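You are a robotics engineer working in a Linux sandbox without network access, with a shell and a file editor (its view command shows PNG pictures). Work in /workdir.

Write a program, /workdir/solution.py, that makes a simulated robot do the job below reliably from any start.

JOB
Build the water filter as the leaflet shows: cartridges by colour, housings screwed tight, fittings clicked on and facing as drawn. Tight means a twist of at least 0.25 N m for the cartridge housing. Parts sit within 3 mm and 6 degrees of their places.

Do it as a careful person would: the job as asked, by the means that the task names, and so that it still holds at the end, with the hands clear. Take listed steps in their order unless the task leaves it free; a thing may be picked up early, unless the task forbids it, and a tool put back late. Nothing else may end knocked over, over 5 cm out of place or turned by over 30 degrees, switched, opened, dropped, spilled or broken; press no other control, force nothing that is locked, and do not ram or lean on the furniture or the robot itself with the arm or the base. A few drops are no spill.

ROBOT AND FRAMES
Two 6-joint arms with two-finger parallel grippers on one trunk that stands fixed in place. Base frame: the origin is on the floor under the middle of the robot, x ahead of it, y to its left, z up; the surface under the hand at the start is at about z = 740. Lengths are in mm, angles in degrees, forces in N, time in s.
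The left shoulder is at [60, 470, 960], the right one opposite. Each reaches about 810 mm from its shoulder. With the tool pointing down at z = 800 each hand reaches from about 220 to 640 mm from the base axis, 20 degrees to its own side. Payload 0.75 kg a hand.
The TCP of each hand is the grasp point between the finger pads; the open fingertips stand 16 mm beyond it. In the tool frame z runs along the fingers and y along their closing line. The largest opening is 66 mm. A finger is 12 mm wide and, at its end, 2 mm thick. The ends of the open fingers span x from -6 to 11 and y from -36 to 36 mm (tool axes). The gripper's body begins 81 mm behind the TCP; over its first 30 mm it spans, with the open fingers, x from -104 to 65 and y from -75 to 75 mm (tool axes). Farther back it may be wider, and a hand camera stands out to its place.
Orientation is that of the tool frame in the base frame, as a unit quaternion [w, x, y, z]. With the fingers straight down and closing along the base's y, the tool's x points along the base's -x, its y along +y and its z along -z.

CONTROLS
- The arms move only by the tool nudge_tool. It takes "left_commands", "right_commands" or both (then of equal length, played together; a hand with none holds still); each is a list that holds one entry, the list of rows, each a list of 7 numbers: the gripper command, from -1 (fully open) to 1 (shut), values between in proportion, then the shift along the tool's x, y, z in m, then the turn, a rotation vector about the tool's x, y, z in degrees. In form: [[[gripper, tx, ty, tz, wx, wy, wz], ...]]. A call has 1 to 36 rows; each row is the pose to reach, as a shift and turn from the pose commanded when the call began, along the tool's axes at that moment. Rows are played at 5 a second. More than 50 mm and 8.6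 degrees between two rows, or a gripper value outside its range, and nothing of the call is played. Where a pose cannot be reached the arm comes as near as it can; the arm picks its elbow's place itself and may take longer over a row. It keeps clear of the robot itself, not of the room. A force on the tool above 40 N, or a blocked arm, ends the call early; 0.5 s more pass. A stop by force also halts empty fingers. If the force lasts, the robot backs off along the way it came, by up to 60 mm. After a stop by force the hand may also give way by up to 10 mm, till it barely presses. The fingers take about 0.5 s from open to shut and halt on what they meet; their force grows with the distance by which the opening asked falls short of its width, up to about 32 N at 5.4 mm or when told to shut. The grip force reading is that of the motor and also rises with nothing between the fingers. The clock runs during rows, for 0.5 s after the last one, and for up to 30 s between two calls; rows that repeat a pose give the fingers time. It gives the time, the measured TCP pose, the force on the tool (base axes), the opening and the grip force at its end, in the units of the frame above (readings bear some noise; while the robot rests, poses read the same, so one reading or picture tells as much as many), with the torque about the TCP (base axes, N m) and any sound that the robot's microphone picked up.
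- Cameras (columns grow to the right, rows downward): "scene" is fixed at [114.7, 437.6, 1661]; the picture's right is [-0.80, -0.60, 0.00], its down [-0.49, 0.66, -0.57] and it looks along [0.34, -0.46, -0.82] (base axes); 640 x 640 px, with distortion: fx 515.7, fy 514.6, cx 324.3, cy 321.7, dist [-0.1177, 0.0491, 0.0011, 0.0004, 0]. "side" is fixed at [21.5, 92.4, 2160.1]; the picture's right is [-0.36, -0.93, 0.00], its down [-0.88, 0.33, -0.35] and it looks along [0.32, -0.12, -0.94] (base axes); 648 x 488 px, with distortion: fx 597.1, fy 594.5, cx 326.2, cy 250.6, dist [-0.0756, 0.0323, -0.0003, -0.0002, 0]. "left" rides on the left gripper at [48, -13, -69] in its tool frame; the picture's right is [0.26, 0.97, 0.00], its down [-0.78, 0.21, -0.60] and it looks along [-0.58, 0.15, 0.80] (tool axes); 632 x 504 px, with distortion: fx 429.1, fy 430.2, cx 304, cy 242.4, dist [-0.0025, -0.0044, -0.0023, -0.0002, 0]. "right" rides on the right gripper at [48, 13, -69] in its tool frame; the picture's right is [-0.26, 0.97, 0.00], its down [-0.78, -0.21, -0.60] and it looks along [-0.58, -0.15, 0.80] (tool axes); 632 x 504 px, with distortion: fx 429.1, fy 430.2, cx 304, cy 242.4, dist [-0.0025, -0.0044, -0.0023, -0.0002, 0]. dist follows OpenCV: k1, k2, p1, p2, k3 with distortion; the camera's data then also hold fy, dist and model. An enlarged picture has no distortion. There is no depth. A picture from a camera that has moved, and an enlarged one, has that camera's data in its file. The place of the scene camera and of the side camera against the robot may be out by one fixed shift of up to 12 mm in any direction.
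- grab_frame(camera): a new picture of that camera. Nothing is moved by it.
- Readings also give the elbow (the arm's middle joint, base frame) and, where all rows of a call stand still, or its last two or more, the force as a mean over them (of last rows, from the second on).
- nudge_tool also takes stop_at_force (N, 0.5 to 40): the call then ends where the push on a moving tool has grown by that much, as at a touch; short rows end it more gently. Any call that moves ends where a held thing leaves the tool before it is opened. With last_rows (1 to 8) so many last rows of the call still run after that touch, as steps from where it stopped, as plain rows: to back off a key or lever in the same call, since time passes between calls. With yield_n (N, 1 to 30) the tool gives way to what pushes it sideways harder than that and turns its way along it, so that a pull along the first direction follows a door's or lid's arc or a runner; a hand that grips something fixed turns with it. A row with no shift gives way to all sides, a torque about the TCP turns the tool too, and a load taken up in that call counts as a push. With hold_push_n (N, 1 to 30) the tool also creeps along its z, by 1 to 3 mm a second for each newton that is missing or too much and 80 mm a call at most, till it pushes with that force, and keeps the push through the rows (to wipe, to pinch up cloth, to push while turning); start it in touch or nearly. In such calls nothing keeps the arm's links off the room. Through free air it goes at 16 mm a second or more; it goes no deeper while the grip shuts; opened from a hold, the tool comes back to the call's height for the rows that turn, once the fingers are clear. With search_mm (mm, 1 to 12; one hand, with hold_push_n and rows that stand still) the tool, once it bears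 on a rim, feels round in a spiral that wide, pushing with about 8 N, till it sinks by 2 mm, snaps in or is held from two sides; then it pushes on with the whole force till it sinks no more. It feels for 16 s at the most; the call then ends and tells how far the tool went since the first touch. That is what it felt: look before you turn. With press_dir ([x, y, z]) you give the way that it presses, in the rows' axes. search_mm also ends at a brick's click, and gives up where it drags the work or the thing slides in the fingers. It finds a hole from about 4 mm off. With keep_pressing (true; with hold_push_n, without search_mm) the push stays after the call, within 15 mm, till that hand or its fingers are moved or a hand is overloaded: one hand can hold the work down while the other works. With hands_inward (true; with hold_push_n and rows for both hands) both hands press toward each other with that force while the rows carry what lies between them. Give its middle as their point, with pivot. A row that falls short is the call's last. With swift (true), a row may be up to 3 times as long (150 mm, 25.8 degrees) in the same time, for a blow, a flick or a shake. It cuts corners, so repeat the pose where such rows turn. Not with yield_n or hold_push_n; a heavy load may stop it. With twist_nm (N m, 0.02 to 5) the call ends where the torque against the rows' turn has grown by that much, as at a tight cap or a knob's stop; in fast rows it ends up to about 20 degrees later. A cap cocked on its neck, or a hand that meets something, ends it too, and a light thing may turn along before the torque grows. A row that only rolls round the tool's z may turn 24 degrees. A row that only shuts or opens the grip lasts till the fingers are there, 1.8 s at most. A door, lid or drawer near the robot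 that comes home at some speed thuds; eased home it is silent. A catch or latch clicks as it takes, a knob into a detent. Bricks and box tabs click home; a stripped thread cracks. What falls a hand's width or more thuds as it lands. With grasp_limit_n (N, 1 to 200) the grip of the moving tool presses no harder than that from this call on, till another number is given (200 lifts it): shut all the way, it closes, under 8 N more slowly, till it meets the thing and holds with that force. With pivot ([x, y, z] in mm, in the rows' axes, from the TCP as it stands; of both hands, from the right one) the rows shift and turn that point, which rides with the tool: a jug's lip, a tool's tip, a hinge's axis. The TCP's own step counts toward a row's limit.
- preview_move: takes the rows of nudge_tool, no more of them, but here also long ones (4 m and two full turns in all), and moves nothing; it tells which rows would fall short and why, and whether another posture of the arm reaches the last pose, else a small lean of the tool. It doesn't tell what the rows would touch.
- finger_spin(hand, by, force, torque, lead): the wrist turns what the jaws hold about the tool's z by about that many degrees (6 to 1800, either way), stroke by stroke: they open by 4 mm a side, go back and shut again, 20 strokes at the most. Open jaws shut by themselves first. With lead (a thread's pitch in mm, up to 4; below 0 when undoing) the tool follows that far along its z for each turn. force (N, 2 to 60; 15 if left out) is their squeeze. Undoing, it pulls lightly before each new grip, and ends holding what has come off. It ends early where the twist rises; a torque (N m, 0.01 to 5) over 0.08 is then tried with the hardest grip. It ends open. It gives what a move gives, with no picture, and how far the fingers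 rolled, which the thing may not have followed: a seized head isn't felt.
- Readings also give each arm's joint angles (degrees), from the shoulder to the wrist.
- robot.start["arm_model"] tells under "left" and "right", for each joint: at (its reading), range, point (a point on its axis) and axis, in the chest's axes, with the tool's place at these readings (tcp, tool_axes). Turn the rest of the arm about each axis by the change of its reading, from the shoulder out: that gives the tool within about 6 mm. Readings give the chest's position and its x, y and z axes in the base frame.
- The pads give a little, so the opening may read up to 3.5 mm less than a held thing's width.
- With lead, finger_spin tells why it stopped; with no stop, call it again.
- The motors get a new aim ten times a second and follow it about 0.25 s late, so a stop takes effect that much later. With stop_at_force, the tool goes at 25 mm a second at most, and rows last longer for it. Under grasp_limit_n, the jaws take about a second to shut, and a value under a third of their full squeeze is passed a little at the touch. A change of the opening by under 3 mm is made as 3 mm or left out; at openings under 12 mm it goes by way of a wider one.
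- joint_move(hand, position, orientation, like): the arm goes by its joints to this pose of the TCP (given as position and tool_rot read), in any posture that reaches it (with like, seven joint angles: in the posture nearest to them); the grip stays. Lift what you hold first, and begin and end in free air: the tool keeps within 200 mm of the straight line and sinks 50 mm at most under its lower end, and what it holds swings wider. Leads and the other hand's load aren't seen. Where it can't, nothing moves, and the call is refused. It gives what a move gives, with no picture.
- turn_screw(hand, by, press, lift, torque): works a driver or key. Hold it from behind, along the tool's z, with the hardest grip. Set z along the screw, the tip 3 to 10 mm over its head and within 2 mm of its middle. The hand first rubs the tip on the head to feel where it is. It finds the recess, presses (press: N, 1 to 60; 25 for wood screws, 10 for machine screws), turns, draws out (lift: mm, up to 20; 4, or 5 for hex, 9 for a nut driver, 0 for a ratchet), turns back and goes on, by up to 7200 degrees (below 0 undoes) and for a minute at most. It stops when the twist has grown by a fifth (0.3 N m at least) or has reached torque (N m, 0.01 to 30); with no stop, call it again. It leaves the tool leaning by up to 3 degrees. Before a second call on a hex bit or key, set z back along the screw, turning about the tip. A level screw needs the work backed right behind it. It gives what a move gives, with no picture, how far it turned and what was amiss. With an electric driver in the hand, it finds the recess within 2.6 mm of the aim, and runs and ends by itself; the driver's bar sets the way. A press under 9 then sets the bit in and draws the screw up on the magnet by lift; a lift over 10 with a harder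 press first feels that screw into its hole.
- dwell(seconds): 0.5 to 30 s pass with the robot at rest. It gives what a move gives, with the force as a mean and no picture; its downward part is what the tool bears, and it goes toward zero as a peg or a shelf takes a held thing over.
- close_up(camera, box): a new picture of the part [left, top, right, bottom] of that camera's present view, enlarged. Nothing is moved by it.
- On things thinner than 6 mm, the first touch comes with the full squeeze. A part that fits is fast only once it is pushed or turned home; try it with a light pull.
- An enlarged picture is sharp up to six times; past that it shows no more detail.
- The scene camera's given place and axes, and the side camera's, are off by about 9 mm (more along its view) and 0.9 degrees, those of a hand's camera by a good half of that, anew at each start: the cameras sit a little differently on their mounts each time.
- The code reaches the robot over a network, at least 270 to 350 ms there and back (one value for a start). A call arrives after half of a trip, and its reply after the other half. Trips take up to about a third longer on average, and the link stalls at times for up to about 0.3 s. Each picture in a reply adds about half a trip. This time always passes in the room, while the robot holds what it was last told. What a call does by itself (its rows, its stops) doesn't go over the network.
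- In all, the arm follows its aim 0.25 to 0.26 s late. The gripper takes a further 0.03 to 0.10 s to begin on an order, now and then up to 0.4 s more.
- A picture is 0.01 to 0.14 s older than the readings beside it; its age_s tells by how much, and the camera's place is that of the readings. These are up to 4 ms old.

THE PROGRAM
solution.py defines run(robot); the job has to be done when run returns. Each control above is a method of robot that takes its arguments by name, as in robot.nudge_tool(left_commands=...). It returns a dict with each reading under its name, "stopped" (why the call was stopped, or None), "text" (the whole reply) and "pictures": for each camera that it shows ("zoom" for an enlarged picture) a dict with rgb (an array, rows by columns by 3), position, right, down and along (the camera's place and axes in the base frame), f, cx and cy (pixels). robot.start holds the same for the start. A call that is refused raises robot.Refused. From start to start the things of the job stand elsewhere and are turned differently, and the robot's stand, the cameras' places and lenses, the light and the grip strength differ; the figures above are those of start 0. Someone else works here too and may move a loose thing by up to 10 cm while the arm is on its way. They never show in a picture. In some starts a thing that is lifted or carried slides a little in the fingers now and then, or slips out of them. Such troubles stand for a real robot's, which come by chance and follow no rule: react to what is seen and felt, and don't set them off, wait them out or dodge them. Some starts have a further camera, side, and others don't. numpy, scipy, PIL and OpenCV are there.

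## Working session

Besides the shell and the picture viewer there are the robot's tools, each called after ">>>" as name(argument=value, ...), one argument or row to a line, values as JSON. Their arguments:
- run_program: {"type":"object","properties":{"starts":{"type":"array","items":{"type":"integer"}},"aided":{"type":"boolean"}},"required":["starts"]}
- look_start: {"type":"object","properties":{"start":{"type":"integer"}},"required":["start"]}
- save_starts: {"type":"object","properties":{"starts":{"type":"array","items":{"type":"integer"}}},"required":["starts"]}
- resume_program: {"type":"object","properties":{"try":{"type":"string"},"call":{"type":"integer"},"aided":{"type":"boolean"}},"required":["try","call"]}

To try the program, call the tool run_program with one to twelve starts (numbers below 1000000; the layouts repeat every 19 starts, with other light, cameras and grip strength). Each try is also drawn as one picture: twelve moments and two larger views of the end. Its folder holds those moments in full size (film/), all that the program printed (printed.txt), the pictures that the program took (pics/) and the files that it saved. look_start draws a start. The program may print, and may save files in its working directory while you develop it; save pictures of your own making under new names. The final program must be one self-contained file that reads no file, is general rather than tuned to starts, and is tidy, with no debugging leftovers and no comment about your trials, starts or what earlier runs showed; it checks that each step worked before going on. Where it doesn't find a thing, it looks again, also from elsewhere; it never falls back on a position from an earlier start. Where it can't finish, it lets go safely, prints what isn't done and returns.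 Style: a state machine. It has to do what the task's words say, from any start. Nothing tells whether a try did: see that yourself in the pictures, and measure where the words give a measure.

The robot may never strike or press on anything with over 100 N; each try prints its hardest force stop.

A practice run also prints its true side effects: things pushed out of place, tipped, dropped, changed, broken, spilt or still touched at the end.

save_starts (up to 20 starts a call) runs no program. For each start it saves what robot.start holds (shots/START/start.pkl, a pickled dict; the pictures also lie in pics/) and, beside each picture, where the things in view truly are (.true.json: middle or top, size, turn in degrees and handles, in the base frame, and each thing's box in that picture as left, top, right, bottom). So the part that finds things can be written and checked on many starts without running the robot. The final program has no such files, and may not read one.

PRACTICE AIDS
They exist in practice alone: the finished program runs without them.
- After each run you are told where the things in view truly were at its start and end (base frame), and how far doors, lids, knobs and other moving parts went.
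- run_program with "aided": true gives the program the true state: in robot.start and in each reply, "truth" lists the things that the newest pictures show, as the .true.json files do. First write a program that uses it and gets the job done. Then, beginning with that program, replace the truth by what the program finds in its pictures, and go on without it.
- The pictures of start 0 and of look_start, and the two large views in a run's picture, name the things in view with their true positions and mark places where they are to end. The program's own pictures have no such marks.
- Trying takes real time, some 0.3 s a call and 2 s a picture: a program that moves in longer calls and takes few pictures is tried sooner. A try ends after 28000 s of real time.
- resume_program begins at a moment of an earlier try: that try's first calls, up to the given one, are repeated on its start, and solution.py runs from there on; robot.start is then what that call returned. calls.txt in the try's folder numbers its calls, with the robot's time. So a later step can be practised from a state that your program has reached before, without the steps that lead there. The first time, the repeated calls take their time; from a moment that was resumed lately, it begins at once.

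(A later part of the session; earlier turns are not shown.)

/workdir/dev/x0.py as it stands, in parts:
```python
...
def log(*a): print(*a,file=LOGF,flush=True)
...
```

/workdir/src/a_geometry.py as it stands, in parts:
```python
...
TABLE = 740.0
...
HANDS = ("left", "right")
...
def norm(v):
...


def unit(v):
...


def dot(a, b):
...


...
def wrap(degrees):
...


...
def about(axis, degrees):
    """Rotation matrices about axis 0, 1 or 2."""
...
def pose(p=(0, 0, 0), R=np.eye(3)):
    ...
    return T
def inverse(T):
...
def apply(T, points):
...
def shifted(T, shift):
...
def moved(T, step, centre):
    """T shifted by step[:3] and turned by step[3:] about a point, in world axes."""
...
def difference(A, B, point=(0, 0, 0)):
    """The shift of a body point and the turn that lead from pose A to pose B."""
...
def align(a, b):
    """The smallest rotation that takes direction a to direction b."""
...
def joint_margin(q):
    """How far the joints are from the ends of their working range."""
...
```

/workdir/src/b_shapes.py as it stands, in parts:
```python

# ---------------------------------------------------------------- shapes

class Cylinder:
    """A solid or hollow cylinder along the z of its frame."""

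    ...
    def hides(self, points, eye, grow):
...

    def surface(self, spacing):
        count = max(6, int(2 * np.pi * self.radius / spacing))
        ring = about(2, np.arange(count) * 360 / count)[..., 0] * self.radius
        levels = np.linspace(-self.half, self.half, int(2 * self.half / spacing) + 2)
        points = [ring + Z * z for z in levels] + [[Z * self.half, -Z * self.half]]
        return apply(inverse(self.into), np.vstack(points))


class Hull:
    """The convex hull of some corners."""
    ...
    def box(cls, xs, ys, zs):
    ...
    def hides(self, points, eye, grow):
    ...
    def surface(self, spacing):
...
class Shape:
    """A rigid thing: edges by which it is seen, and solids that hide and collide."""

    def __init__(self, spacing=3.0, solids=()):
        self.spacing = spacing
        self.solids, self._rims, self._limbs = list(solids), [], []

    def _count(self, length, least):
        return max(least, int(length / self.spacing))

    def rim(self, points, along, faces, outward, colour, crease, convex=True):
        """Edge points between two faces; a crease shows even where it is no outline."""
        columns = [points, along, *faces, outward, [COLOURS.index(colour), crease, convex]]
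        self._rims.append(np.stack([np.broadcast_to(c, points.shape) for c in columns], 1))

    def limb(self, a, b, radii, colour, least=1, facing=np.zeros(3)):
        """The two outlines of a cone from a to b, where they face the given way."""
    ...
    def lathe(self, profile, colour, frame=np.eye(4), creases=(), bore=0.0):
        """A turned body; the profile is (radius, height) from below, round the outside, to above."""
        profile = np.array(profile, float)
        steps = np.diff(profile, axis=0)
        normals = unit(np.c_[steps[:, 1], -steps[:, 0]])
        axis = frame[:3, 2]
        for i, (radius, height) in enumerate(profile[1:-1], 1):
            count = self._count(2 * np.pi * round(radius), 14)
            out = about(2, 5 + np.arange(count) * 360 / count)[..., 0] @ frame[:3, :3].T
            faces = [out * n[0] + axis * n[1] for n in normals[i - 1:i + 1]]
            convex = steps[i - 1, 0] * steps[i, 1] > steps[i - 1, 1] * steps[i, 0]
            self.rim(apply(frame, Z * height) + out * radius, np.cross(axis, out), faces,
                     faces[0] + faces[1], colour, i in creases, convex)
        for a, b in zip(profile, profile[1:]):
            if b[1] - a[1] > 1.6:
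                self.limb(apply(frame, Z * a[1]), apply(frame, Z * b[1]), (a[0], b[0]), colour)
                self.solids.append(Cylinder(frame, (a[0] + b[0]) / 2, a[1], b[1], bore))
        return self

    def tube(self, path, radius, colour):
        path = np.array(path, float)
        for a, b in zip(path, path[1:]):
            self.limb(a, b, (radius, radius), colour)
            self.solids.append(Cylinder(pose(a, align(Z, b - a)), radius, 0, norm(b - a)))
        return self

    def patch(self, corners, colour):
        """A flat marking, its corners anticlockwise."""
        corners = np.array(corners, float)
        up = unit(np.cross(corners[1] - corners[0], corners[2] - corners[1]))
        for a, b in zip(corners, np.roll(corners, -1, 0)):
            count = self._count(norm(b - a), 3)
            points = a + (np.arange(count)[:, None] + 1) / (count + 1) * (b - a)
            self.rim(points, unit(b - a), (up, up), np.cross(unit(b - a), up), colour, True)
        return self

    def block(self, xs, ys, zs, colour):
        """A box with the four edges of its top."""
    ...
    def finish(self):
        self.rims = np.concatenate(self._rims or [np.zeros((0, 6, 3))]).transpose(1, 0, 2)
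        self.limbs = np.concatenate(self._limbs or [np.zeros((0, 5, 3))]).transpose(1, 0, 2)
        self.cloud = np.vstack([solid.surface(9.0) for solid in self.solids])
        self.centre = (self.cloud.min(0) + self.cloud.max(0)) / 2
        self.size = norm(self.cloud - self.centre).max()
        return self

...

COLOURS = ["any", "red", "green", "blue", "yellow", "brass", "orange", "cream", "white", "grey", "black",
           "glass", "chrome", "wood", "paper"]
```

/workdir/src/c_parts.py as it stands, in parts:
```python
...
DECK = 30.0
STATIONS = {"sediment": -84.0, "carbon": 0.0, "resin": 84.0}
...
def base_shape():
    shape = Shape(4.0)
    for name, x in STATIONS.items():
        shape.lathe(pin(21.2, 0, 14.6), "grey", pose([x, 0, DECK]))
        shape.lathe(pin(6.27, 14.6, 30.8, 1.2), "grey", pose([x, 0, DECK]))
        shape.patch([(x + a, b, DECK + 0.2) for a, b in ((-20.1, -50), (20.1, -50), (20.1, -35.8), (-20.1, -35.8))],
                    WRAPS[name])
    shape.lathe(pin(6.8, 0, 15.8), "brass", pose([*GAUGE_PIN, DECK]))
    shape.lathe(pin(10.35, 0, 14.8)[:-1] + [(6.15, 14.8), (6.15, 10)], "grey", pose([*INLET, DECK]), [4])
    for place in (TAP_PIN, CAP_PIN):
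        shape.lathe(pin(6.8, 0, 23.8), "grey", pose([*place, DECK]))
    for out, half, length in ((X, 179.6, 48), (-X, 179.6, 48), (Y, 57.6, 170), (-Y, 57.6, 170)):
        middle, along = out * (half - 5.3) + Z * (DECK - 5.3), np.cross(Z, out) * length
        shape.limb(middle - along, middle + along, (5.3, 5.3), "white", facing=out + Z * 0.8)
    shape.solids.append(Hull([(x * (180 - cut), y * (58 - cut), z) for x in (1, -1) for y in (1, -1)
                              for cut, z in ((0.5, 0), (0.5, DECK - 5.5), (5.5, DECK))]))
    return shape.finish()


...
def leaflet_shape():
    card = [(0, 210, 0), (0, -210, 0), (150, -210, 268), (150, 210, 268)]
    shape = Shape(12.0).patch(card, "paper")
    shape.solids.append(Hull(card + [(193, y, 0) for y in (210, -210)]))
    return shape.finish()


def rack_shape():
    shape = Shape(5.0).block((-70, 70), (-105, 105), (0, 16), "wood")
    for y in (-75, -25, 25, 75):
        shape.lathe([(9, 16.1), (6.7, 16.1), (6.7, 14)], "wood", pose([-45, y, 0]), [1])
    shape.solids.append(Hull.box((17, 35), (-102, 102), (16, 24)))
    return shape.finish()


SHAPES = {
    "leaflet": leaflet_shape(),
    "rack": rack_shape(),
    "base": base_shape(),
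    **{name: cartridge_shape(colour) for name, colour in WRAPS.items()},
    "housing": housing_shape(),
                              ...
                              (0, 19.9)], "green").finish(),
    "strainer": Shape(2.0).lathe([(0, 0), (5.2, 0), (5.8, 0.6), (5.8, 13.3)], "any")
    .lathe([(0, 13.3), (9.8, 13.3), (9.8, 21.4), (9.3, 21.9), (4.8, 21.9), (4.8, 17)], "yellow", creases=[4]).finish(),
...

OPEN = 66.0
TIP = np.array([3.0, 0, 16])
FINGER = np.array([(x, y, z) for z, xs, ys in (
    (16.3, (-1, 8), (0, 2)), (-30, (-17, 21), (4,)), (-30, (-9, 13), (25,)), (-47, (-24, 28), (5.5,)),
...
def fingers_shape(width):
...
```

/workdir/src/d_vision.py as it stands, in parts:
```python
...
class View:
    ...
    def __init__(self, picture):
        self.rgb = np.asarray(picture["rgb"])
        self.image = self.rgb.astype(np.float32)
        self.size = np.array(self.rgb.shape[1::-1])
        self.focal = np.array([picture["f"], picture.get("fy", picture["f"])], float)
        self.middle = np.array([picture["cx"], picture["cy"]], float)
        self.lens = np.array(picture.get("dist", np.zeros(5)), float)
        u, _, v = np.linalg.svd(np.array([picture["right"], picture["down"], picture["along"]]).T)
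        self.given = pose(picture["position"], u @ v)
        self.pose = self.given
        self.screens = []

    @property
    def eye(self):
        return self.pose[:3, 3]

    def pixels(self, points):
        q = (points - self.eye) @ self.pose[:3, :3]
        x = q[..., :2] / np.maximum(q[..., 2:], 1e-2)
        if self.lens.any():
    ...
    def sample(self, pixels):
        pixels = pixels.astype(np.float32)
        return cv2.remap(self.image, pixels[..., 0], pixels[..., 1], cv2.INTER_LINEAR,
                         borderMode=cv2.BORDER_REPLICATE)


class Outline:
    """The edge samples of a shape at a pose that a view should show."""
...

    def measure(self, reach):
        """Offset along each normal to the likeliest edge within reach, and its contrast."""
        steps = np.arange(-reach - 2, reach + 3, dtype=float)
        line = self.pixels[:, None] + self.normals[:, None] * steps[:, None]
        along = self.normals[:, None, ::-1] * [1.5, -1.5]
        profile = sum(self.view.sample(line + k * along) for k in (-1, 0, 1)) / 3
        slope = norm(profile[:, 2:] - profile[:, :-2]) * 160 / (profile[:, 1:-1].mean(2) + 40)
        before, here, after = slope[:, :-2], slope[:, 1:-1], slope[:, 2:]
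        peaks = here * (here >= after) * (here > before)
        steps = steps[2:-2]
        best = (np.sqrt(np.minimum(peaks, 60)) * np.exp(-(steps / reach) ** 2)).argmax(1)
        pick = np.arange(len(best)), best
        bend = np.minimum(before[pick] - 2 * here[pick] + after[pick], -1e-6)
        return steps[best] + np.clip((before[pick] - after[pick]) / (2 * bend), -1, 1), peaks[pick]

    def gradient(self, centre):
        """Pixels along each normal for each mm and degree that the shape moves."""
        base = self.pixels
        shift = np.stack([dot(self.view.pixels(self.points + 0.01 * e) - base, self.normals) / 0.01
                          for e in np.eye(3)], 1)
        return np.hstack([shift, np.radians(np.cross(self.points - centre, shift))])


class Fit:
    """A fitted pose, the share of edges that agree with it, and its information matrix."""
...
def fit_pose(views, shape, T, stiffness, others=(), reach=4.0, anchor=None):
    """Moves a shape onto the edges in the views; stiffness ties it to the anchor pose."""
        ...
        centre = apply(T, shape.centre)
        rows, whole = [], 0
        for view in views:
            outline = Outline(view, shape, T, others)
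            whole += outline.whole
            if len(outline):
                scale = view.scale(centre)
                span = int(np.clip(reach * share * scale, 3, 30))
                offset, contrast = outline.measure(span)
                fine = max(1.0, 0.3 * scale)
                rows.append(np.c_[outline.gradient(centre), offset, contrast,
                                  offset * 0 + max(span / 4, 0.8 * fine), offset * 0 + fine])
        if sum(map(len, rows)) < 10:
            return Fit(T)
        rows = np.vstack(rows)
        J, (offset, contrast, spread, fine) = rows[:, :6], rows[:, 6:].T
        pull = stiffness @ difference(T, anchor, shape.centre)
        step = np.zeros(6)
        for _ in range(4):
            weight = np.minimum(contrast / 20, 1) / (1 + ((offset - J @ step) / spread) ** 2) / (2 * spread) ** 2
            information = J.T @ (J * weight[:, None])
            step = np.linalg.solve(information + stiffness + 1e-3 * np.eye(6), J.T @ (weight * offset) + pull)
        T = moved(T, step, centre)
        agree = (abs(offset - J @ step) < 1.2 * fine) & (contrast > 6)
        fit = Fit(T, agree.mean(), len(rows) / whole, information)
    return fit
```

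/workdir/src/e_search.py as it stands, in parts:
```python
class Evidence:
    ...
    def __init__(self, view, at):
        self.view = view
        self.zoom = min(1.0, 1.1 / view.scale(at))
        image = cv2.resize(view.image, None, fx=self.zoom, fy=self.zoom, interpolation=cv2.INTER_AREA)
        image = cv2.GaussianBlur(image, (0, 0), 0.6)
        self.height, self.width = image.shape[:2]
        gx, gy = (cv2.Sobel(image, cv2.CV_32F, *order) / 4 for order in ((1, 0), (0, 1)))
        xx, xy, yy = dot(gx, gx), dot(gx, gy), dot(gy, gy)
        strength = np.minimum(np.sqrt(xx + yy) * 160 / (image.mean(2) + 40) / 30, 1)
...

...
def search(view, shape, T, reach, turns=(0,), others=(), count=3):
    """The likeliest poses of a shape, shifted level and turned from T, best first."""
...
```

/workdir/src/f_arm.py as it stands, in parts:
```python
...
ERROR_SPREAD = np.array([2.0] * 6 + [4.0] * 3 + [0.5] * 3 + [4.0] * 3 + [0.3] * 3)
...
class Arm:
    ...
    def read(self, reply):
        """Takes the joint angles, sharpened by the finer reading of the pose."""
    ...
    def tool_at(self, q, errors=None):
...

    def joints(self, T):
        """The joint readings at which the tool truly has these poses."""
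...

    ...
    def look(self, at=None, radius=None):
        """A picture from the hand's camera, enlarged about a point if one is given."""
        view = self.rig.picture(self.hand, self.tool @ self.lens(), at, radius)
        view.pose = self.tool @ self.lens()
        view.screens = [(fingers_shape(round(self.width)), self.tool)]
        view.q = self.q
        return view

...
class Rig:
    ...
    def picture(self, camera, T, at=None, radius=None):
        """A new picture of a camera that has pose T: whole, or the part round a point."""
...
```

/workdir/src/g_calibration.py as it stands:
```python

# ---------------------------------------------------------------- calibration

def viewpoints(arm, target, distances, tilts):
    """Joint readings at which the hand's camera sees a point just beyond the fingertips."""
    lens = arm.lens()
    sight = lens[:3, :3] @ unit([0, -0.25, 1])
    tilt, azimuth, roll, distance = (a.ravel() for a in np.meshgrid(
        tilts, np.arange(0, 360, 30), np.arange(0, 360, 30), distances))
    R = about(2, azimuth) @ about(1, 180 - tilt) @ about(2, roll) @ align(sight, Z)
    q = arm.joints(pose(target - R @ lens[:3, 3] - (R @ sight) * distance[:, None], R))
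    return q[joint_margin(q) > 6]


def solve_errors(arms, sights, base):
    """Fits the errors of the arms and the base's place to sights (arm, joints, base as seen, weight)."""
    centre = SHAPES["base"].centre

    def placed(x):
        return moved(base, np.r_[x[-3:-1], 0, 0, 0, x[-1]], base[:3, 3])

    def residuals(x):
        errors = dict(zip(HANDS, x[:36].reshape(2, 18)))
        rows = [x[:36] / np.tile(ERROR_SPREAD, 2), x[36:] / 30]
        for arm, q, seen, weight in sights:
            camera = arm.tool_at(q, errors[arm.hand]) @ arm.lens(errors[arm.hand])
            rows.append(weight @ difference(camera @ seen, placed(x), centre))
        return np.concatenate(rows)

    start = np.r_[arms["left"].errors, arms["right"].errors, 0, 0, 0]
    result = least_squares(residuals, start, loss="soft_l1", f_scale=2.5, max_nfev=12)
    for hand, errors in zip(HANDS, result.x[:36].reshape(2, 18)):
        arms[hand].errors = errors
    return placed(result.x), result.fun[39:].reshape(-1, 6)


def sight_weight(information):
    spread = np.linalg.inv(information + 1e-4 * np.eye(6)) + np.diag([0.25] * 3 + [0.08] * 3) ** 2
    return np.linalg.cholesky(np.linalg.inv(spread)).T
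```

View /workdir/v/a.png

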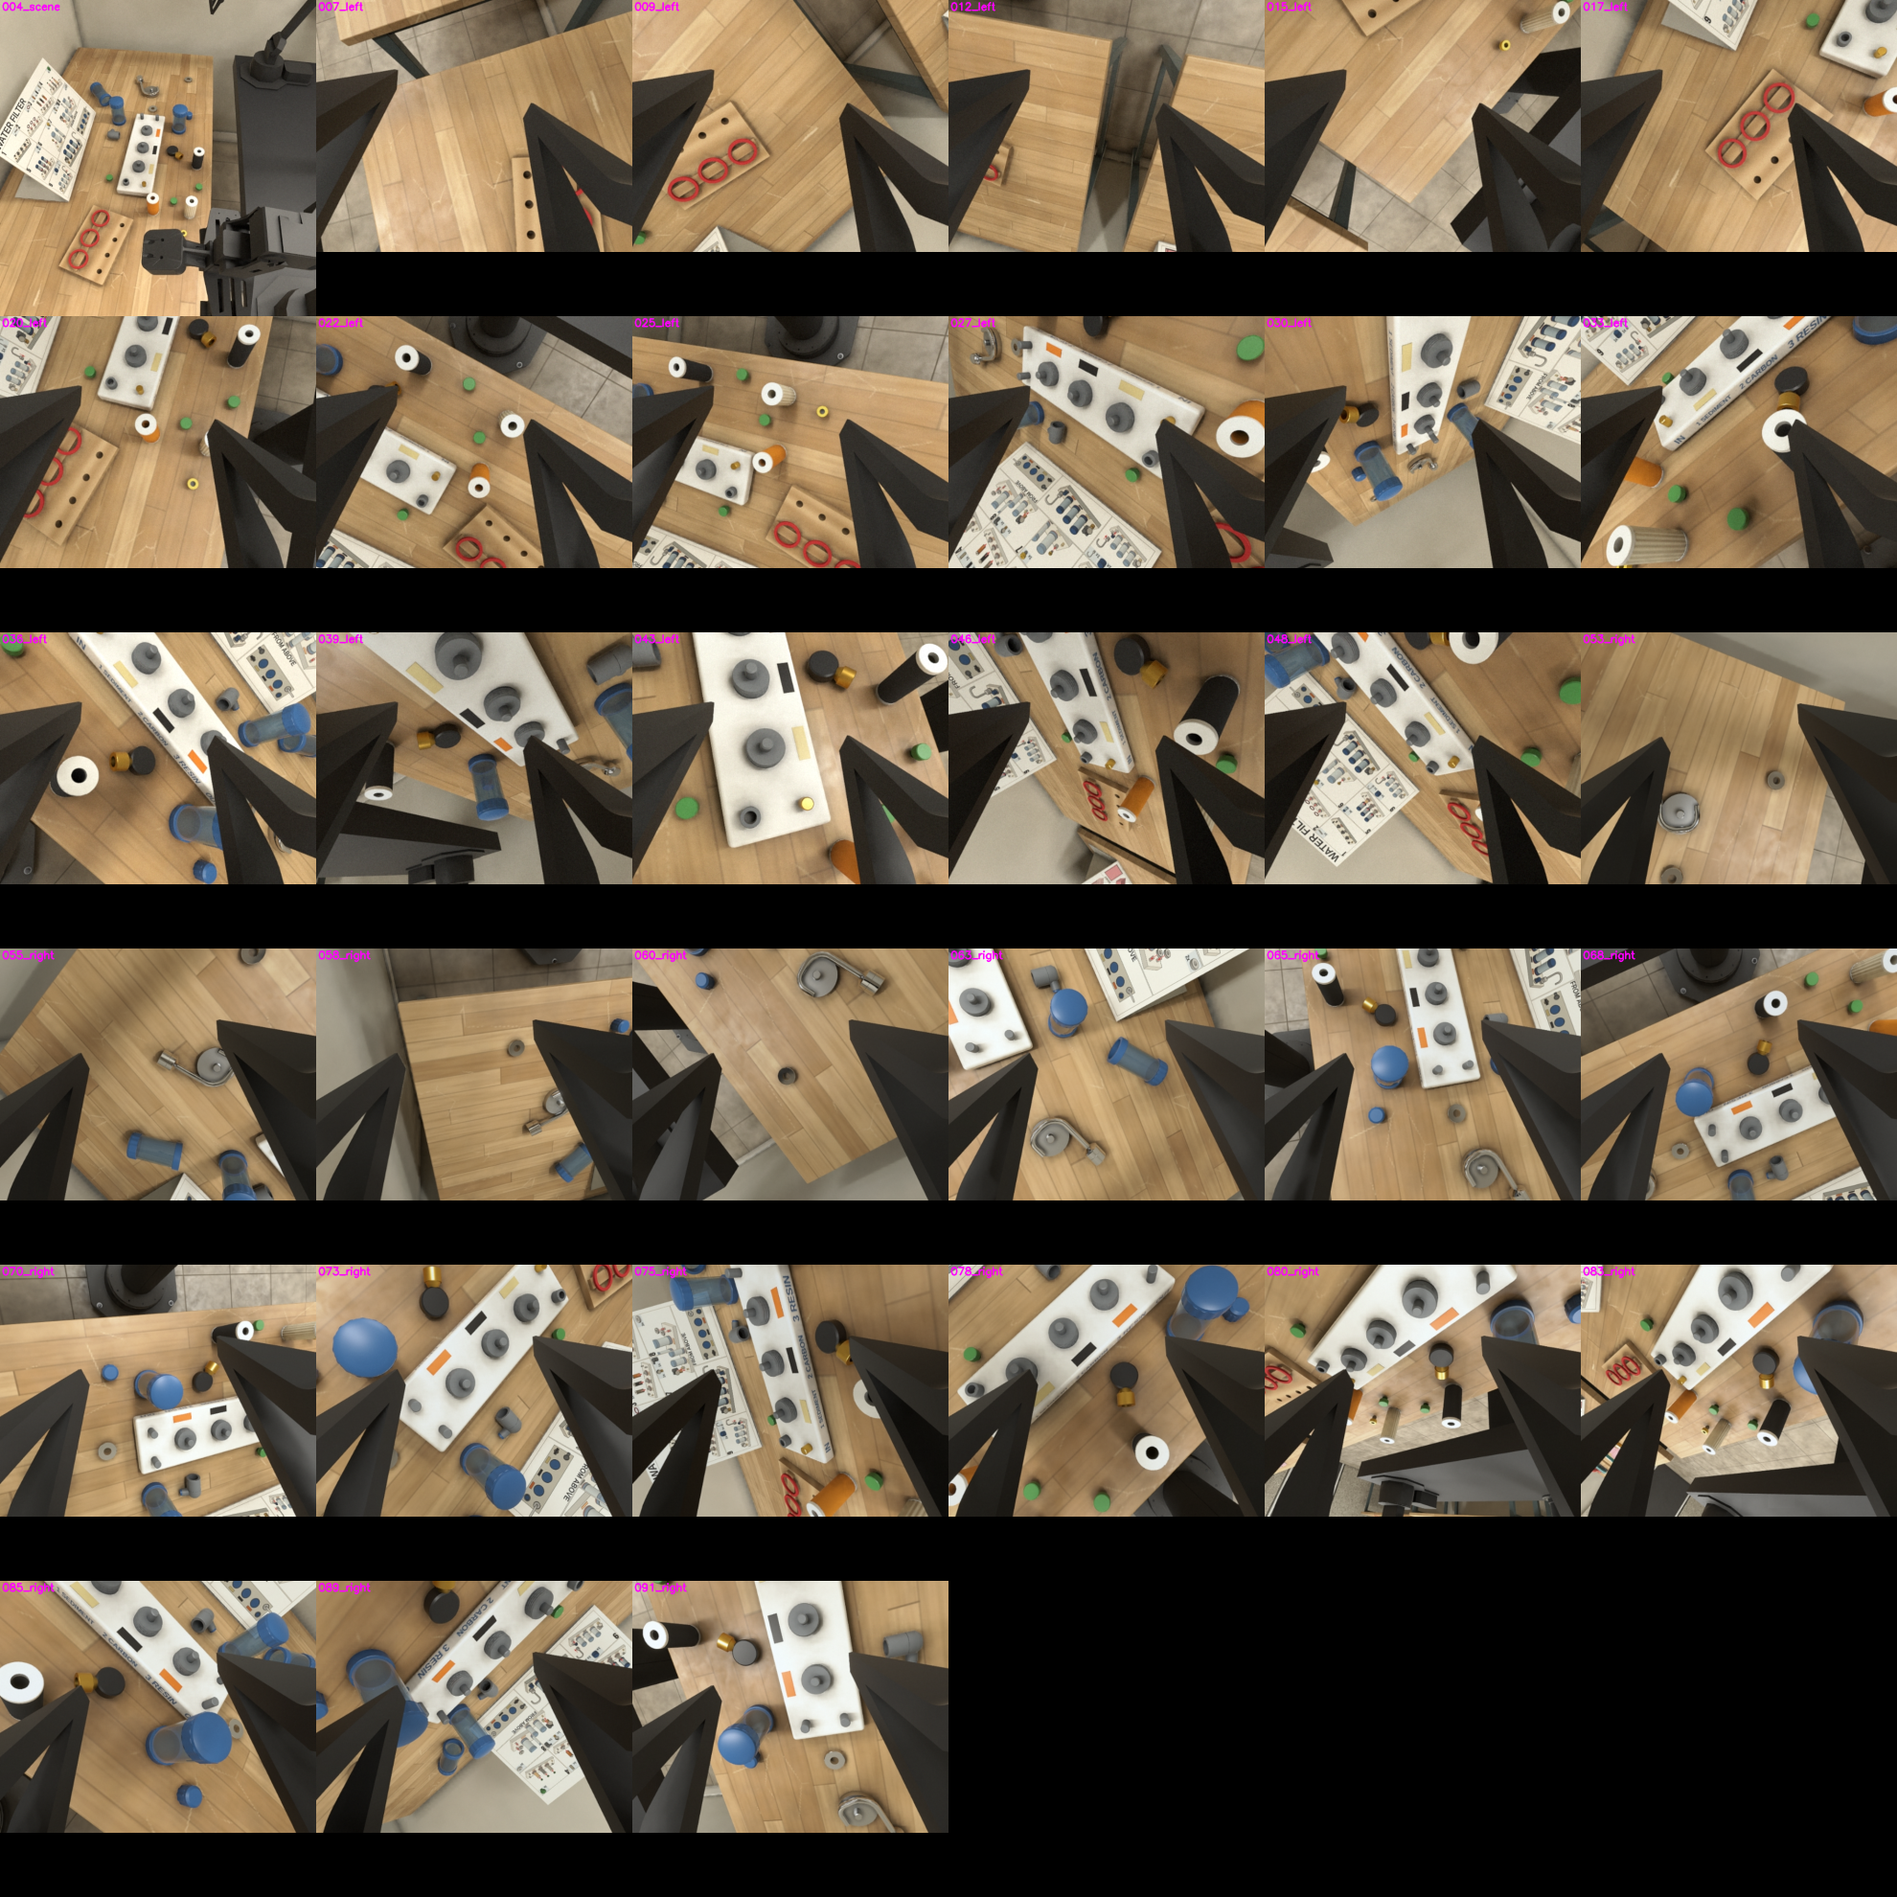

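```bash
cd /workdir && python3 - <<'EOF'
import re
p='src/b_shapes.py'; s=open(p).read()
s=s.replace('''    """A rigid thing: edges by which it is seen, and solids that hide and collide."""
''','''    """A rigid thing: edges and coloured marks by which it is seen, and solids that hide and collide."""
''')
s=s.replace('''        self.solids, self._rims, self._limbs = list(solids), [], []
''','''        self.solids, self._rims, self._limbs, self._marks = list(solids), [], [], []
''')
s=s.replace('''    def rim(self, points,''','''    def mark(self, points, colour):
        """Points on or just under the surface that show a colour."""
        self._marks.append(np.c_[points, np.full(len(points), COLOURS.index(colour))])
        return self

    def rim(self, points,''')
s=s.replace('''                self.limb(apply(frame, Z * a[1]), apply(frame, Z * b[1]), (a[0], b[0]), colour)
                self.solids.append(Cylinder(frame, (a[0] + b[0]) / 2, a[1], b[1], bore))
''','''                self.limb(apply(frame, Z * a[1]), apply(frame, Z * b[1]), (a[0], b[0]), colour)
                self.solids.append(Cylinder(frame, (a[0] + b[0]) / 2, a[1], b[1], bore))
                self.mark(self.solids[-1].surface(self.spacing * 2, 2.8), colour)
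''')
s=s.replace('''            self.solids.append(Cylinder(pose(a, align(Z, b - a)), radius, 0, norm(b - a)))
''','''            self.solids.append(Cylinder(pose(a, align(Z, b - a)), radius, 0, norm(b - a)))
            self.mark(np.linspace(a, b, int(norm(b - a) / 1.5)), colour)
''')
s=s.replace('''            self.rim(points, unit(b - a), (up, up), np.cross(unit(b - a), up), colour, True)
        return self
''','''            self.rim(points, unit(b - a), (up, up), np.cross(unit(b - a), up), colour, True)
            self.mark(0.7 * points + 0.3 * corners.mean(0), colour)
        return self
''')
s=s.replace('''    def surface(self, spacing):
        count = max(6, int(2 * np.pi * self.radius / spacing))
        ring = about(2, np.arange(count) * 360 / count)[..., 0] * self.radius
        levels = np.linspace(-self.half, self.half, int(2 * self.half / spacing) + 2)
        points = [ring + Z * z for z in levels] + [[Z * self.half, -Z * self.half]]
        return apply(inverse(self.into), np.vstack(points))
''','''    def surface(self, spacing, depth=0.0):
        count = max(6, int(2 * np.pi * self.radius / spacing))
        ring = about(2, np.arange(count) * 360 / count)[..., 0] * (self.radius - depth)
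        half = max(self.half - depth / 2, 0)
        points = [ring + Z * z for z in np.linspace(-half, half, int(2 * half / spacing) + 2)]
        if not self.bore:
            points += [ring[::2] * 0.55 + Z * z for z in (-half, half)]
        return apply(inverse(self.into), np.vstack(points))
''')
s=s.replace('''        self.cloud = np.vstack''','''        self.marks = np.concatenate(self._marks or [np.zeros((0, 4))])
        self.cloud = np.vstack''')
s=s[:s.index('\n\nCOLOURS = ')]
s=s.replace('''

# ---------------------------------------------------------------- shapes
''','''

# ---------------------------------------------------------------- colours

# A tint is log(red / green), log(blue / green) and log brightness, all against the wood of the table.
# A colour is a band between two tints: its ends, its half width and its range of brightness.
WOOD = np.array([0.21, -0.33, 4.9])
TINTS = {
    "any": (0, 0, 0, 0.1, 9, -9, 9),
    "dark": (0, 0, 0, 0.1, 9, -9, -0.5),
    "red": (0.5, 0.22, 1.6, 0.25, 0.27, -9, 9),
    "green": (-0.48, -0.02, -0.6, -0.5, 0.22, -9, 9),
    "blue": (-0.4, 0.55, -1.0, 1.0, 0.19, -9, 9),
    "yellow": (-0.15, -0.42, 0.05, -1.3, 0.17, -0.7, 9),
    "brass": (0.0, -0.3, 0.15, -1.0, 0.17, -9, 9),
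    "orange": (0.25, -0.35, 0.45, -1.0, 0.17, -9, 9),
    "cream": (-0.13, 0.02, -0.12, 0.15, 0.08, -0.6, 9),
    "white": (-0.23, 0.33, -0.15, 0.22, 0.1, 0.1, 9),
    "grey": (-0.23, 0.33, -0.16, 0.25, 0.1, -1.3, 0.25),
    "black": (-0.23, 0.33, -0.1, 0.2, 0.13, -9, -0.5),
    "glass": (-0.12, 0.18, -0.5, 0.6, 0.1, -1.2, 0.3),
    "chrome": (-0.22, 0.32, -0.1, 0.15, 0.08, -1.3, 9),
}
COLOURS = list(TINTS)
BANDS = np.array(list(TINTS.values()), np.float32)


def tint(rgb):
    red, green, blue = np.moveaxis(np.log(rgb + np.float32(6)), -1, 0)
    return np.stack([red - green, blue - green, (red + green + blue) / 3], -1)


def likeness(tints, colour):
    """How well tints match a colour, given by its number: from 0 to 1."""
    u0, v0, u1, v1, width, low, high = np.moveaxis(BANDS[colour], -1, 0)
    u, v, level = tints[..., 0] - u0, tints[..., 1] - v0, tints[..., 2]
    du, dv = u1 - u0, v1 - v0
    t = np.clip((u * du + v * dv) / (du * du + dv * dv), 0, 1)
    off = ((u - t * du) ** 2 + (v - t * dv) ** 2) / width ** 2
    return np.clip(np.minimum(level - low, high - level) * 4 + 0.5, 0, 1) / (1 + off ** 3)


# ---------------------------------------------------------------- shapes
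''')
open(p,'w').write(s)

p='src/c_parts.py'; s=open(p).read()
s=s.replace('''    shape.solids.append(Hull([(x * (180 - cut)''','''    shape.mark([(x, y, DECK) for x in range(-170, 171, 20) for y in (-29, 30, 46) if abs(x) < 135 or y > 40], "white")
    shape.solids.append(Hull([(x * (180 - cut)''')
s=s.replace('''.patch(card, "paper")''','''.patch(card, "white")''')
s=s.replace('''(0, 16), "wood")''','''(0, 16), "any")''')
s=s.replace('''"wood", pose([-45, y, 0]), [1])
    shape.solids.append(Hull.box((17, 35), (-102, 102), (16, 24)))
''','''"any", pose([-45, y, 0]), [1])
        shape.mark([(-45, y, 16)], "dark")
    for y in (-68, 0, 68):
        shape.mark(about(2, np.arange(0, 360, 45))[..., 0] * 25 + [22.5, y, 27], "red")
    shape.solids.append(Hull.box((12, 33), (-102, 102), (16, 24)))
''')
s=s.replace('''"strainer": Shape(2.0).lathe([(0, 0), (5.2, 0), (5.8, 0.6), (5.8, 13.3)], "any")''','''"strainer": Shape(2.0).lathe([(0, 0), (5.2, 0), (5.8, 0.6), (5.8, 13.3)], "any")''')
s=s.replace('''

OPEN = 66.0''','''
ROUND = {*STATIONS, "housing", "seal", "plug", "strainer", "cap", "collar", "stand"}
COUNTS = {"seal": 3, "plug": 3, "housing": 3, "collar": 2}


def resting(kind, tilt=0.0, roll=0.0, height=0.0):
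    """The pose, over the origin, of a thing that rests tipped so far on a top of that height."""
    T = pose(R=about(1, tilt) @ about(2, roll))
    low = apply(T, SHAPES[kind].cloud)[:, 2].min()
    return shifted(T, np.r_[-apply(T, SHAPES[kind].centre)[:2], height - low])


# The ways in which a thing can rest: upright first, then as (tilt, roll).
TIPPED = {
    **{name: [(90, 0)] for name in STATIONS},
    "housing": [(90, 0), (180, 0)],
    "plug": [(62, 0), (180, 0)],
    "strainer": [(72, 0), (180, 0)],
    "cap": [(90, 0), (180, 0)],
    "gauge": [(96.2, 90), (96.2, -90)],
    "elbow": [(90, 105.8), (90, -105.8), (180, 0)],
    "faucet": [(95.9, 90), (95.9, -90)],
}
RESTS = {kind: [resting(kind, *way) for way in [(0, 0), *TIPPED.get(kind, [])]] for kind in SHAPES}

OPEN = 66.0''')
open(p,'w').write(s)

p='src/d_vision.py'; s=open(p).read()
s=s.replace('''        self.rgb = np.asarray(picture["rgb"])
        self.image = self.rgb.astype(np.float32)
''','''        self.rgb = np.ascontiguousarray(picture["rgb"], np.uint8)
''')
s=s.replace('''        self.screens = []

''','''        self.screens = []
        tints = tint(self.rgb[::8, ::8]).reshape(-1, 3)
        self.wood = WOOD
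        for width in (0.14, 0.08, 0.08):
            near = (norm(tints[:, :2] - self.wood[:2]) < width) & (tints[:, 2] > 4)
            self.wood = np.median(tints[near], 0) if near.mean() > 0.05 else self.wood
        self.wood = self.wood.astype(np.float32)

''')
s=s.replace('''        return cv2.remap(self.image, pixels[..., 0], pixels[..., 1], cv2.INTER_LINEAR,
                         borderMode=cv2.BORDER_REPLICATE)
''','''        return cv2.remap(self.rgb, pixels[..., 0], pixels[..., 1], cv2.INTER_LINEAR,
                         borderMode=cv2.BORDER_REPLICATE).astype(np.float32)

    def likeness(self, rgb, colour):
        return likeness(tint(rgb) - self.wood, colour)
''')
a=s.index('    def measure(self, reach):'); b=s.index('    def gradient(')
s=s[:a]+'''    def measure(self, reach, depth):
        """Offset along each normal to the likeliest edge within reach, its contrast, and how well
        the colour fits at that depth within it."""
        steps = np.arange(-reach - depth, reach + 3, dtype=float)
        line = self.pixels[:, None] + self.normals[:, None] * steps[:, None]
        along = self.normals[:, None, ::-1] * [1.5, -1.5]
        profile = sum(self.view.sample(line + k * along) for k in (-1, 0, 1)) / 3
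        colour = self.view.likeness(profile[:, :2 * reach + 1], self.colours[:, None])
        profile, steps = profile[:, depth - 2:], steps[depth:-2]
        slope = norm(profile[:, 2:] - profile[:, :-2]) * 160 / (profile[:, 1:-1].mean(2) + 40)
        before, here, after = slope[:, :-2], slope[:, 1:-1], slope[:, 2:]
        peaks = here * (here >= after) * (here > before)
        best = (np.sqrt(np.minimum(peaks, 60)) * (0.4 + colour) * np.exp(-(steps / reach) ** 2)).argmax(1)
        pick = np.arange(len(best)), best
        bend = np.minimum(before[pick] - 2 * here[pick] + after[pick], -1e-6)
        return steps[best] + np.clip((before[pick] - after[pick]) / (2 * bend), -1, 1), peaks[pick], colour[pick]

'''+s[b:]
s=s.replace('''                offset, contrast = outline.measure(span)
                fine = max(1.0, 0.3 * scale)
                rows.append(np.c_[outline.gradient(centre), offset, contrast,
                                  offset * 0 + max(span / 4, 0.8 * fine), offset * 0 + fine])
''','''                fine = max(1.0, 0.3 * scale)
                tolerances = np.tile([max(span / 4, 0.8 * fine), fine], (len(outline), 1))
                rows.append(np.c_[outline.gradient(centre), *outline.measure(span, int(2.5 + 0.6 * scale)), tolerances])
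''')
s=s.replace("J, (offset, contrast, spread, fine) =","J, (offset, contrast, colour, spread, fine) =")
s=s.replace('''            weight = np.minimum(contrast / 20, 1) / (1 + ((offset - J @ step) / spread) ** 2) / (2 * spread) ** 2
''','''            weight = np.minimum(contrast / 20, 1) * (0.3 + 0.7 * colour) / 4 / (spread ** 2 + (offset - J @ step) ** 2)
''')
s=s.replace('''        fit = Fit(T, agree.mean(), len(rows)''','''        fit = Fit(T, (agree * (0.4 + 0.6 * colour)).mean(), len(rows)''')
open(p,'w').write(s)

p='src/e_search.py'; s=open(p).read()
s=s.replace("cv2.resize(view.image, None,","cv2.resize(view.rgb.astype(np.float32), None,")
s+='''

class Overhead:
    """Maps over the table of the colours that some views show at each height."""

    CELL = 4.0

    def __init__(self, views, low=(200, -800), high=(900, 800)):
        self.views, self.low = views, np.array(low, float)
        self.shape = tuple(((np.array(high) - low) / self.CELL).astype(int))
        self.places = np.moveaxis(np.indices(self.shape), 0, -1) * self.CELL + low
        self.tints, self.masks, self.weights, self.maps = [], [], [], {}
        for view in views:
            small = cv2.resize(view.rgb, None, fx=0.5, fy=0.5, interpolation=cv2.INTER_AREA)
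            self.tints.append(tint(cv2.undistort(small, self.intrinsics(view), view.lens)) - view.wood)
            mask = np.ones(small.shape[:2], np.float32)
            for shape, T in view.screens:
                for solid in shape.solids:
                    corners = np.clip(view.pixels(apply(T, solid.corners)) / 2, -9999, 9999).astype(np.int32)
                    cv2.fillConvexPoly(mask, cv2.convexHull(corners), 0)
            self.masks.append(cv2.erode(mask, np.ones((5, 5))))
            rays = np.dstack([self.places, np.full(self.shape, TABLE + 20)]) - view.eye
            ahead = dot(unit(rays), view.pose[:3, 2]) > 0.2
            self.weights.append((ahead * np.minimum(-rays[..., 2] / norm(rays) / 0.8, 1) ** 3).astype(np.float32))

    @staticmethod
    def intrinsics(view):
        (fx, fy), (cx, cy) = view.focal / 2, view.middle / 2 - 0.25
        return np.array([[fx, 0, cx], [0, fy, cy], [0, 0, 1]])

    def level(self, colour, height):
        """The share of the views that show the colour at each place of a level."""
        if (colour, height) not in self.maps:
            if colour not in self.maps:
                self.maps[colour] = [(likeness(tints, colour) * mask * 255).astype(np.uint8)
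                                     for tints, mask in zip(self.tints, self.masks)]
            votes, count = 0.0, 0.25
            for view, shown, mask, weight in zip(self.views, self.maps[colour], self.masks, self.weights):
                axes = np.c_[Y * self.CELL, X * self.CELL, np.r_[self.low, height] - view.eye]
                warp = self.intrinsics(view) @ view.pose[:3, :3].T @ axes
                shown, mask = (cv2.warpPerspective(image, warp, self.shape[::-1], flags=cv2.WARP_INVERSE_MAP | 1)
                               for image in (shown, mask))
                votes, count = votes + shown * weight / 255, count + mask * weight
            self.maps[colour, height] = votes / count
        return self.maps[colour, height]

    def candidates(self, kind, rest, count, free=True, floor=TABLE):
        """The likeliest poses of a thing that rests in a given way, as (score, pose)."""
        points, colours, weights = probes(kind, rest)
        plain = kind in ROUND and abs(RESTS[kind][rest][2, 2]) > 0.99
        yaws = np.arange(0, 360, 360 if plain else np.clip(350 // SHAPES[kind].size, 3, 15))
        pad = int(norm(points[:, :2]).max() / self.CELL) + 2
        keys = list(zip(colours, (np.round((points[:, 2] + floor - TABLE) / 8) * 8 + TABLE)))
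        levels = {key: np.pad(self.level(*key), pad) for key in set(keys)}
        scores = np.zeros((len(yaws), *self.shape), np.float32)
        for score, yaw in zip(scores, yaws):
            cells = np.round(points @ about(2, yaw).T / self.CELL).astype(int) + pad
            for (i, j, _), key, weight in zip(cells, keys, weights):
                score += levels[key][i:i + self.shape[0], j:j + self.shape[1]] * weight
        scores *= free
        found, reach = [], int(min(0.6 * SHAPES[kind].size, 40) / self.CELL) + 1
        for _ in range(count):
            turn, i, j = np.unravel_index(scores.argmax(), scores.shape)
            found.append((scores[turn, i, j],
                          pose(np.r_[self.places[i, j], floor], about(2, yaws[turn])) @ RESTS[kind][rest]))
            scores[abs(wrap(yaws - yaws[turn])) < 70, max(i - reach, 0):i + reach, max(j - reach, 0):j + reach] = 0
        return found


@lru_cache(None)
def probes(kind, rest):
    """Points on a resting thing that should show their colour, and beside it that should not."""
    shape, T = SHAPES[kind], RESTS[kind][rest]
    chance = np.random.default_rng(0)
    marks = shape.marks[shape.marks[:, 3] > 0]
    marks = marks[~shape.hides(marks[:, :3], apply(inverse(T), Z * 1e4), -3.5)]
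    shares = {colour: np.sqrt((marks[:, 3] == colour).sum()) for colour in set(marks[:, 3])}
    rows = []
    for colour, share in shares.items():
        share /= sum(shares.values())
        points = apply(T, chance.permutation(marks[marks[:, 3] == colour, :3])[:int(3 + 30 * share)])
        rows += [(*point, colour, share / len(points)) for point in points]
    rows = np.array(rows)
    beside = np.repeat(rows, 24, 0)
    beside[:, :3] += about(2, chance.uniform(0, 360, len(beside)))[..., 0] * chance.uniform(8, 30, (len(beside), 1))
    column = np.stack([np.c_[beside[:, :2], np.full(len(beside), z)] for z in np.linspace(0, rows[:, 2].max(), 12)])
    gap = shape.distance(apply(inverse(T), column)).min(0)
    beside = chance.permutation(beside[(gap > 5) & (gap < 14)])[:24]
    beside[:, 4] = -0.8 / max(len(beside), 1)
    rows = np.vstack([rows, beside])
    return rows[:, :3], rows[:, 3].astype(int), rows[:, 4].astype(np.float32)
'''
open(p,'w').write(s)

open('src/g_calibration.py','w').write('''

# ---------------------------------------------------------------- calibration

def viewpoints(arm, target, distances, tilts):
    """Joint readings at which the hand's camera sees a point just beyond the fingertips."""
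    lens = arm.lens()
    sight = lens[:3, :3] @ unit([0, -0.25, 1])
    tilt, azimuth, roll, distance = (a.ravel() for a in np.meshgrid(
        tilts, np.arange(0, 360, 30), np.arange(0, 360, 30), distances))
    R = about(2, azimuth) @ about(1, 180 - tilt) @ about(2, roll) @ align(sight, Z)
    q = arm.joints(pose(target - R @ lens[:3, 3] - (R @ sight) * distance[:, None], R))
    return q[joint_margin(q) > 6]


def solve_errors(arms, sights, base):
    """Fits the errors of the arms and the base's place to sights: {view: (base as seen, weight)}."""
    groups = []
    for hand in HANDS:
        views = [view for view in sights if view.arm is arms[hand]]
        if views:
            groups.append((arms[hand], views, np.array([view.q for view in views]),
                           *map(np.array, zip(*(sights[view] for view in views)))))

    def placed(x):
        return moved(base, np.r_[x[-3:-1], 0, 0, 0, x[-1]], base[:3, 3])

    def residuals(x):
        errors = dict(zip(HANDS, x[:36].reshape(2, 18)))
        rows = [x[:36] / np.tile(ERROR_SPREAD, 2), x[36:] / 30]
        for arm, _, q, seen, weight in groups:
            cameras = arm.tool_at(q, errors[arm.hand]) @ arm.lens(errors[arm.hand])
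            rows.append((weight @ difference(cameras @ seen, placed(x), SHAPES["base"].centre)[..., None]).ravel())
        return np.concatenate(rows)

    start = np.r_[arms["left"].errors, arms["right"].errors, 0, 0, 0]
    result = least_squares(residuals, start, loss="soft_l1", f_scale=2.5, max_nfev=12)
    for hand, errors in zip(HANDS, result.x[:36].reshape(2, 18)):
        arms[hand].errors = errors
    views = [view for group in groups for view in group[1]]
    return placed(result.x), dict(zip(views, norm(result.fun[39:].reshape(-1, 6))))


def sight_base(view, base, reach):
    """The base as one view shows it and the weight of that sight, or None."""
    shape = SHAPES["base"]
    view.pose = view.arm.camera_at(view.q)
    starts = [T for _, T in search(view, shape, base, reach, np.arange(-8, 9, 2))] if reach else [base]
    fit = max((fit_pose([view], shape, T, np.full(6, 0.02), reach=8) for T in starts), key=lambda fit: fit.quality)
    fit = fit_pose([view], shape, fit.pose, np.full(6, 0.001))
    view.fit = fit
    if fit.quality < 0.62 or fit.seen < 0.25:
        return None
    spread = np.linalg.inv(fit.information + 1e-4 * np.eye(6)) + np.diag([0.25] * 3 + [0.08] * 3) ** 2
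    return inverse(view.pose) @ fit.pose, np.linalg.cholesky(np.linalg.inv(spread)).T


def calibrate(arms, views, base):
    """Finds the errors of the arms from their views of the base; returns its pose and the good views."""
    shown = {view: len(Outline(view, SHAPES["base"], base)) for view in views}
    sights = {}
    for view in sorted(views, key=shown.get, reverse=True):
        known = sum(other.arm is view.arm for other in sights)
        sight = shown[view] > 100 and sight_base(view, base, 70 if known < 3 else 25)
        if sight:
            sights[view] = sight
            base, _ = solve_errors(arms, sights, base)
    for limit in (12, 7):
        sights = {view: sight for view in views if (sight := sight_base(view, base, 0))}
        if not sights:
            break
        base, misses = solve_errors(arms, sights, base)
        sights = {view: sight for view, sight in sights.items() if misses[view] < limit}
        base, _ = solve_errors(arms, sights, base)
    for view in views:
        view.pose = view.arm.camera_at(view.q)
        view.screens = [(view.screens[0][0], view.arm.tool_at(view.q))]
    return base, list(sights)
''')
p='src/f_arm.py'; s=open(p).read()
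s=s.replace('''    def joints(self, T):''','''    def camera_at(self, q):
        return self.tool_at(q) @ self.lens()

    def joints(self, T):''')
s=s.replace('''        view = self.rig.picture(self.hand, self.tool @ self.lens(), at, radius)
        view.pose = self.tool @ self.lens()
        view.screens = [(fingers_shape(round(self.width)), self.tool)]
        view.q = self.q
''','''        view = self.rig.picture(self.hand, self.camera_at(self.q), at, radius)
        view.arm, view.q, view.pose = self, self.q, self.camera_at(self.q)
        view.screens = [(fingers_shape(round(self.width)), self.tool)]
''')
open(p,'w').write(s)
EOF
cat runs/022_start47/pics/004_scene.json | head -c 700; echo; ls runs/022_start47/pics | head -20 | tr '\n' ' '; cat runs/022_start47/pics/007_left.json
```

```text
{"position": [379.9, 592.9, 1577.2], "right": [-0.99, -0.141, 0.0], "down": [-0.1122, 0.7877, -0.6058], "along": [0.0854, -0.5998, -0.7956], "f": 577.5, "cx": 324.3, "cy": 321.7, "fy": 576.3, "dist": [-0.1177, 0.0491, 0.0011, 0.0004, 0], "model": "radial", "age_s": 0.101}
000_left.json 000_left.png 000_right.json 000_right.png 000_scene.json 000_scene.png 000_side.json 000_side.png 004_scene.json 004_scene.png 007_left.json 007_left.png 009_left.json 009_left.png 012_left.json 012_left.png 015_left.json 015_left.png 017_left.json 017_left.png {"position": [527.6, 442.3, 1147.3], "right": [0.9372, -0.3095, -0.1611], "down": [-0.3344, -0.9286, -0.1608], "along": [-0.0998, 0.2046, -0.9738], "f": 429.1, "cx": 304.0, "cy": 242.4, "fy": 430.2, "dist": [-0.0025, -0.0044, -0.0023, -0.0002, 0], "model": "radial", "age_s": 0.119}
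```

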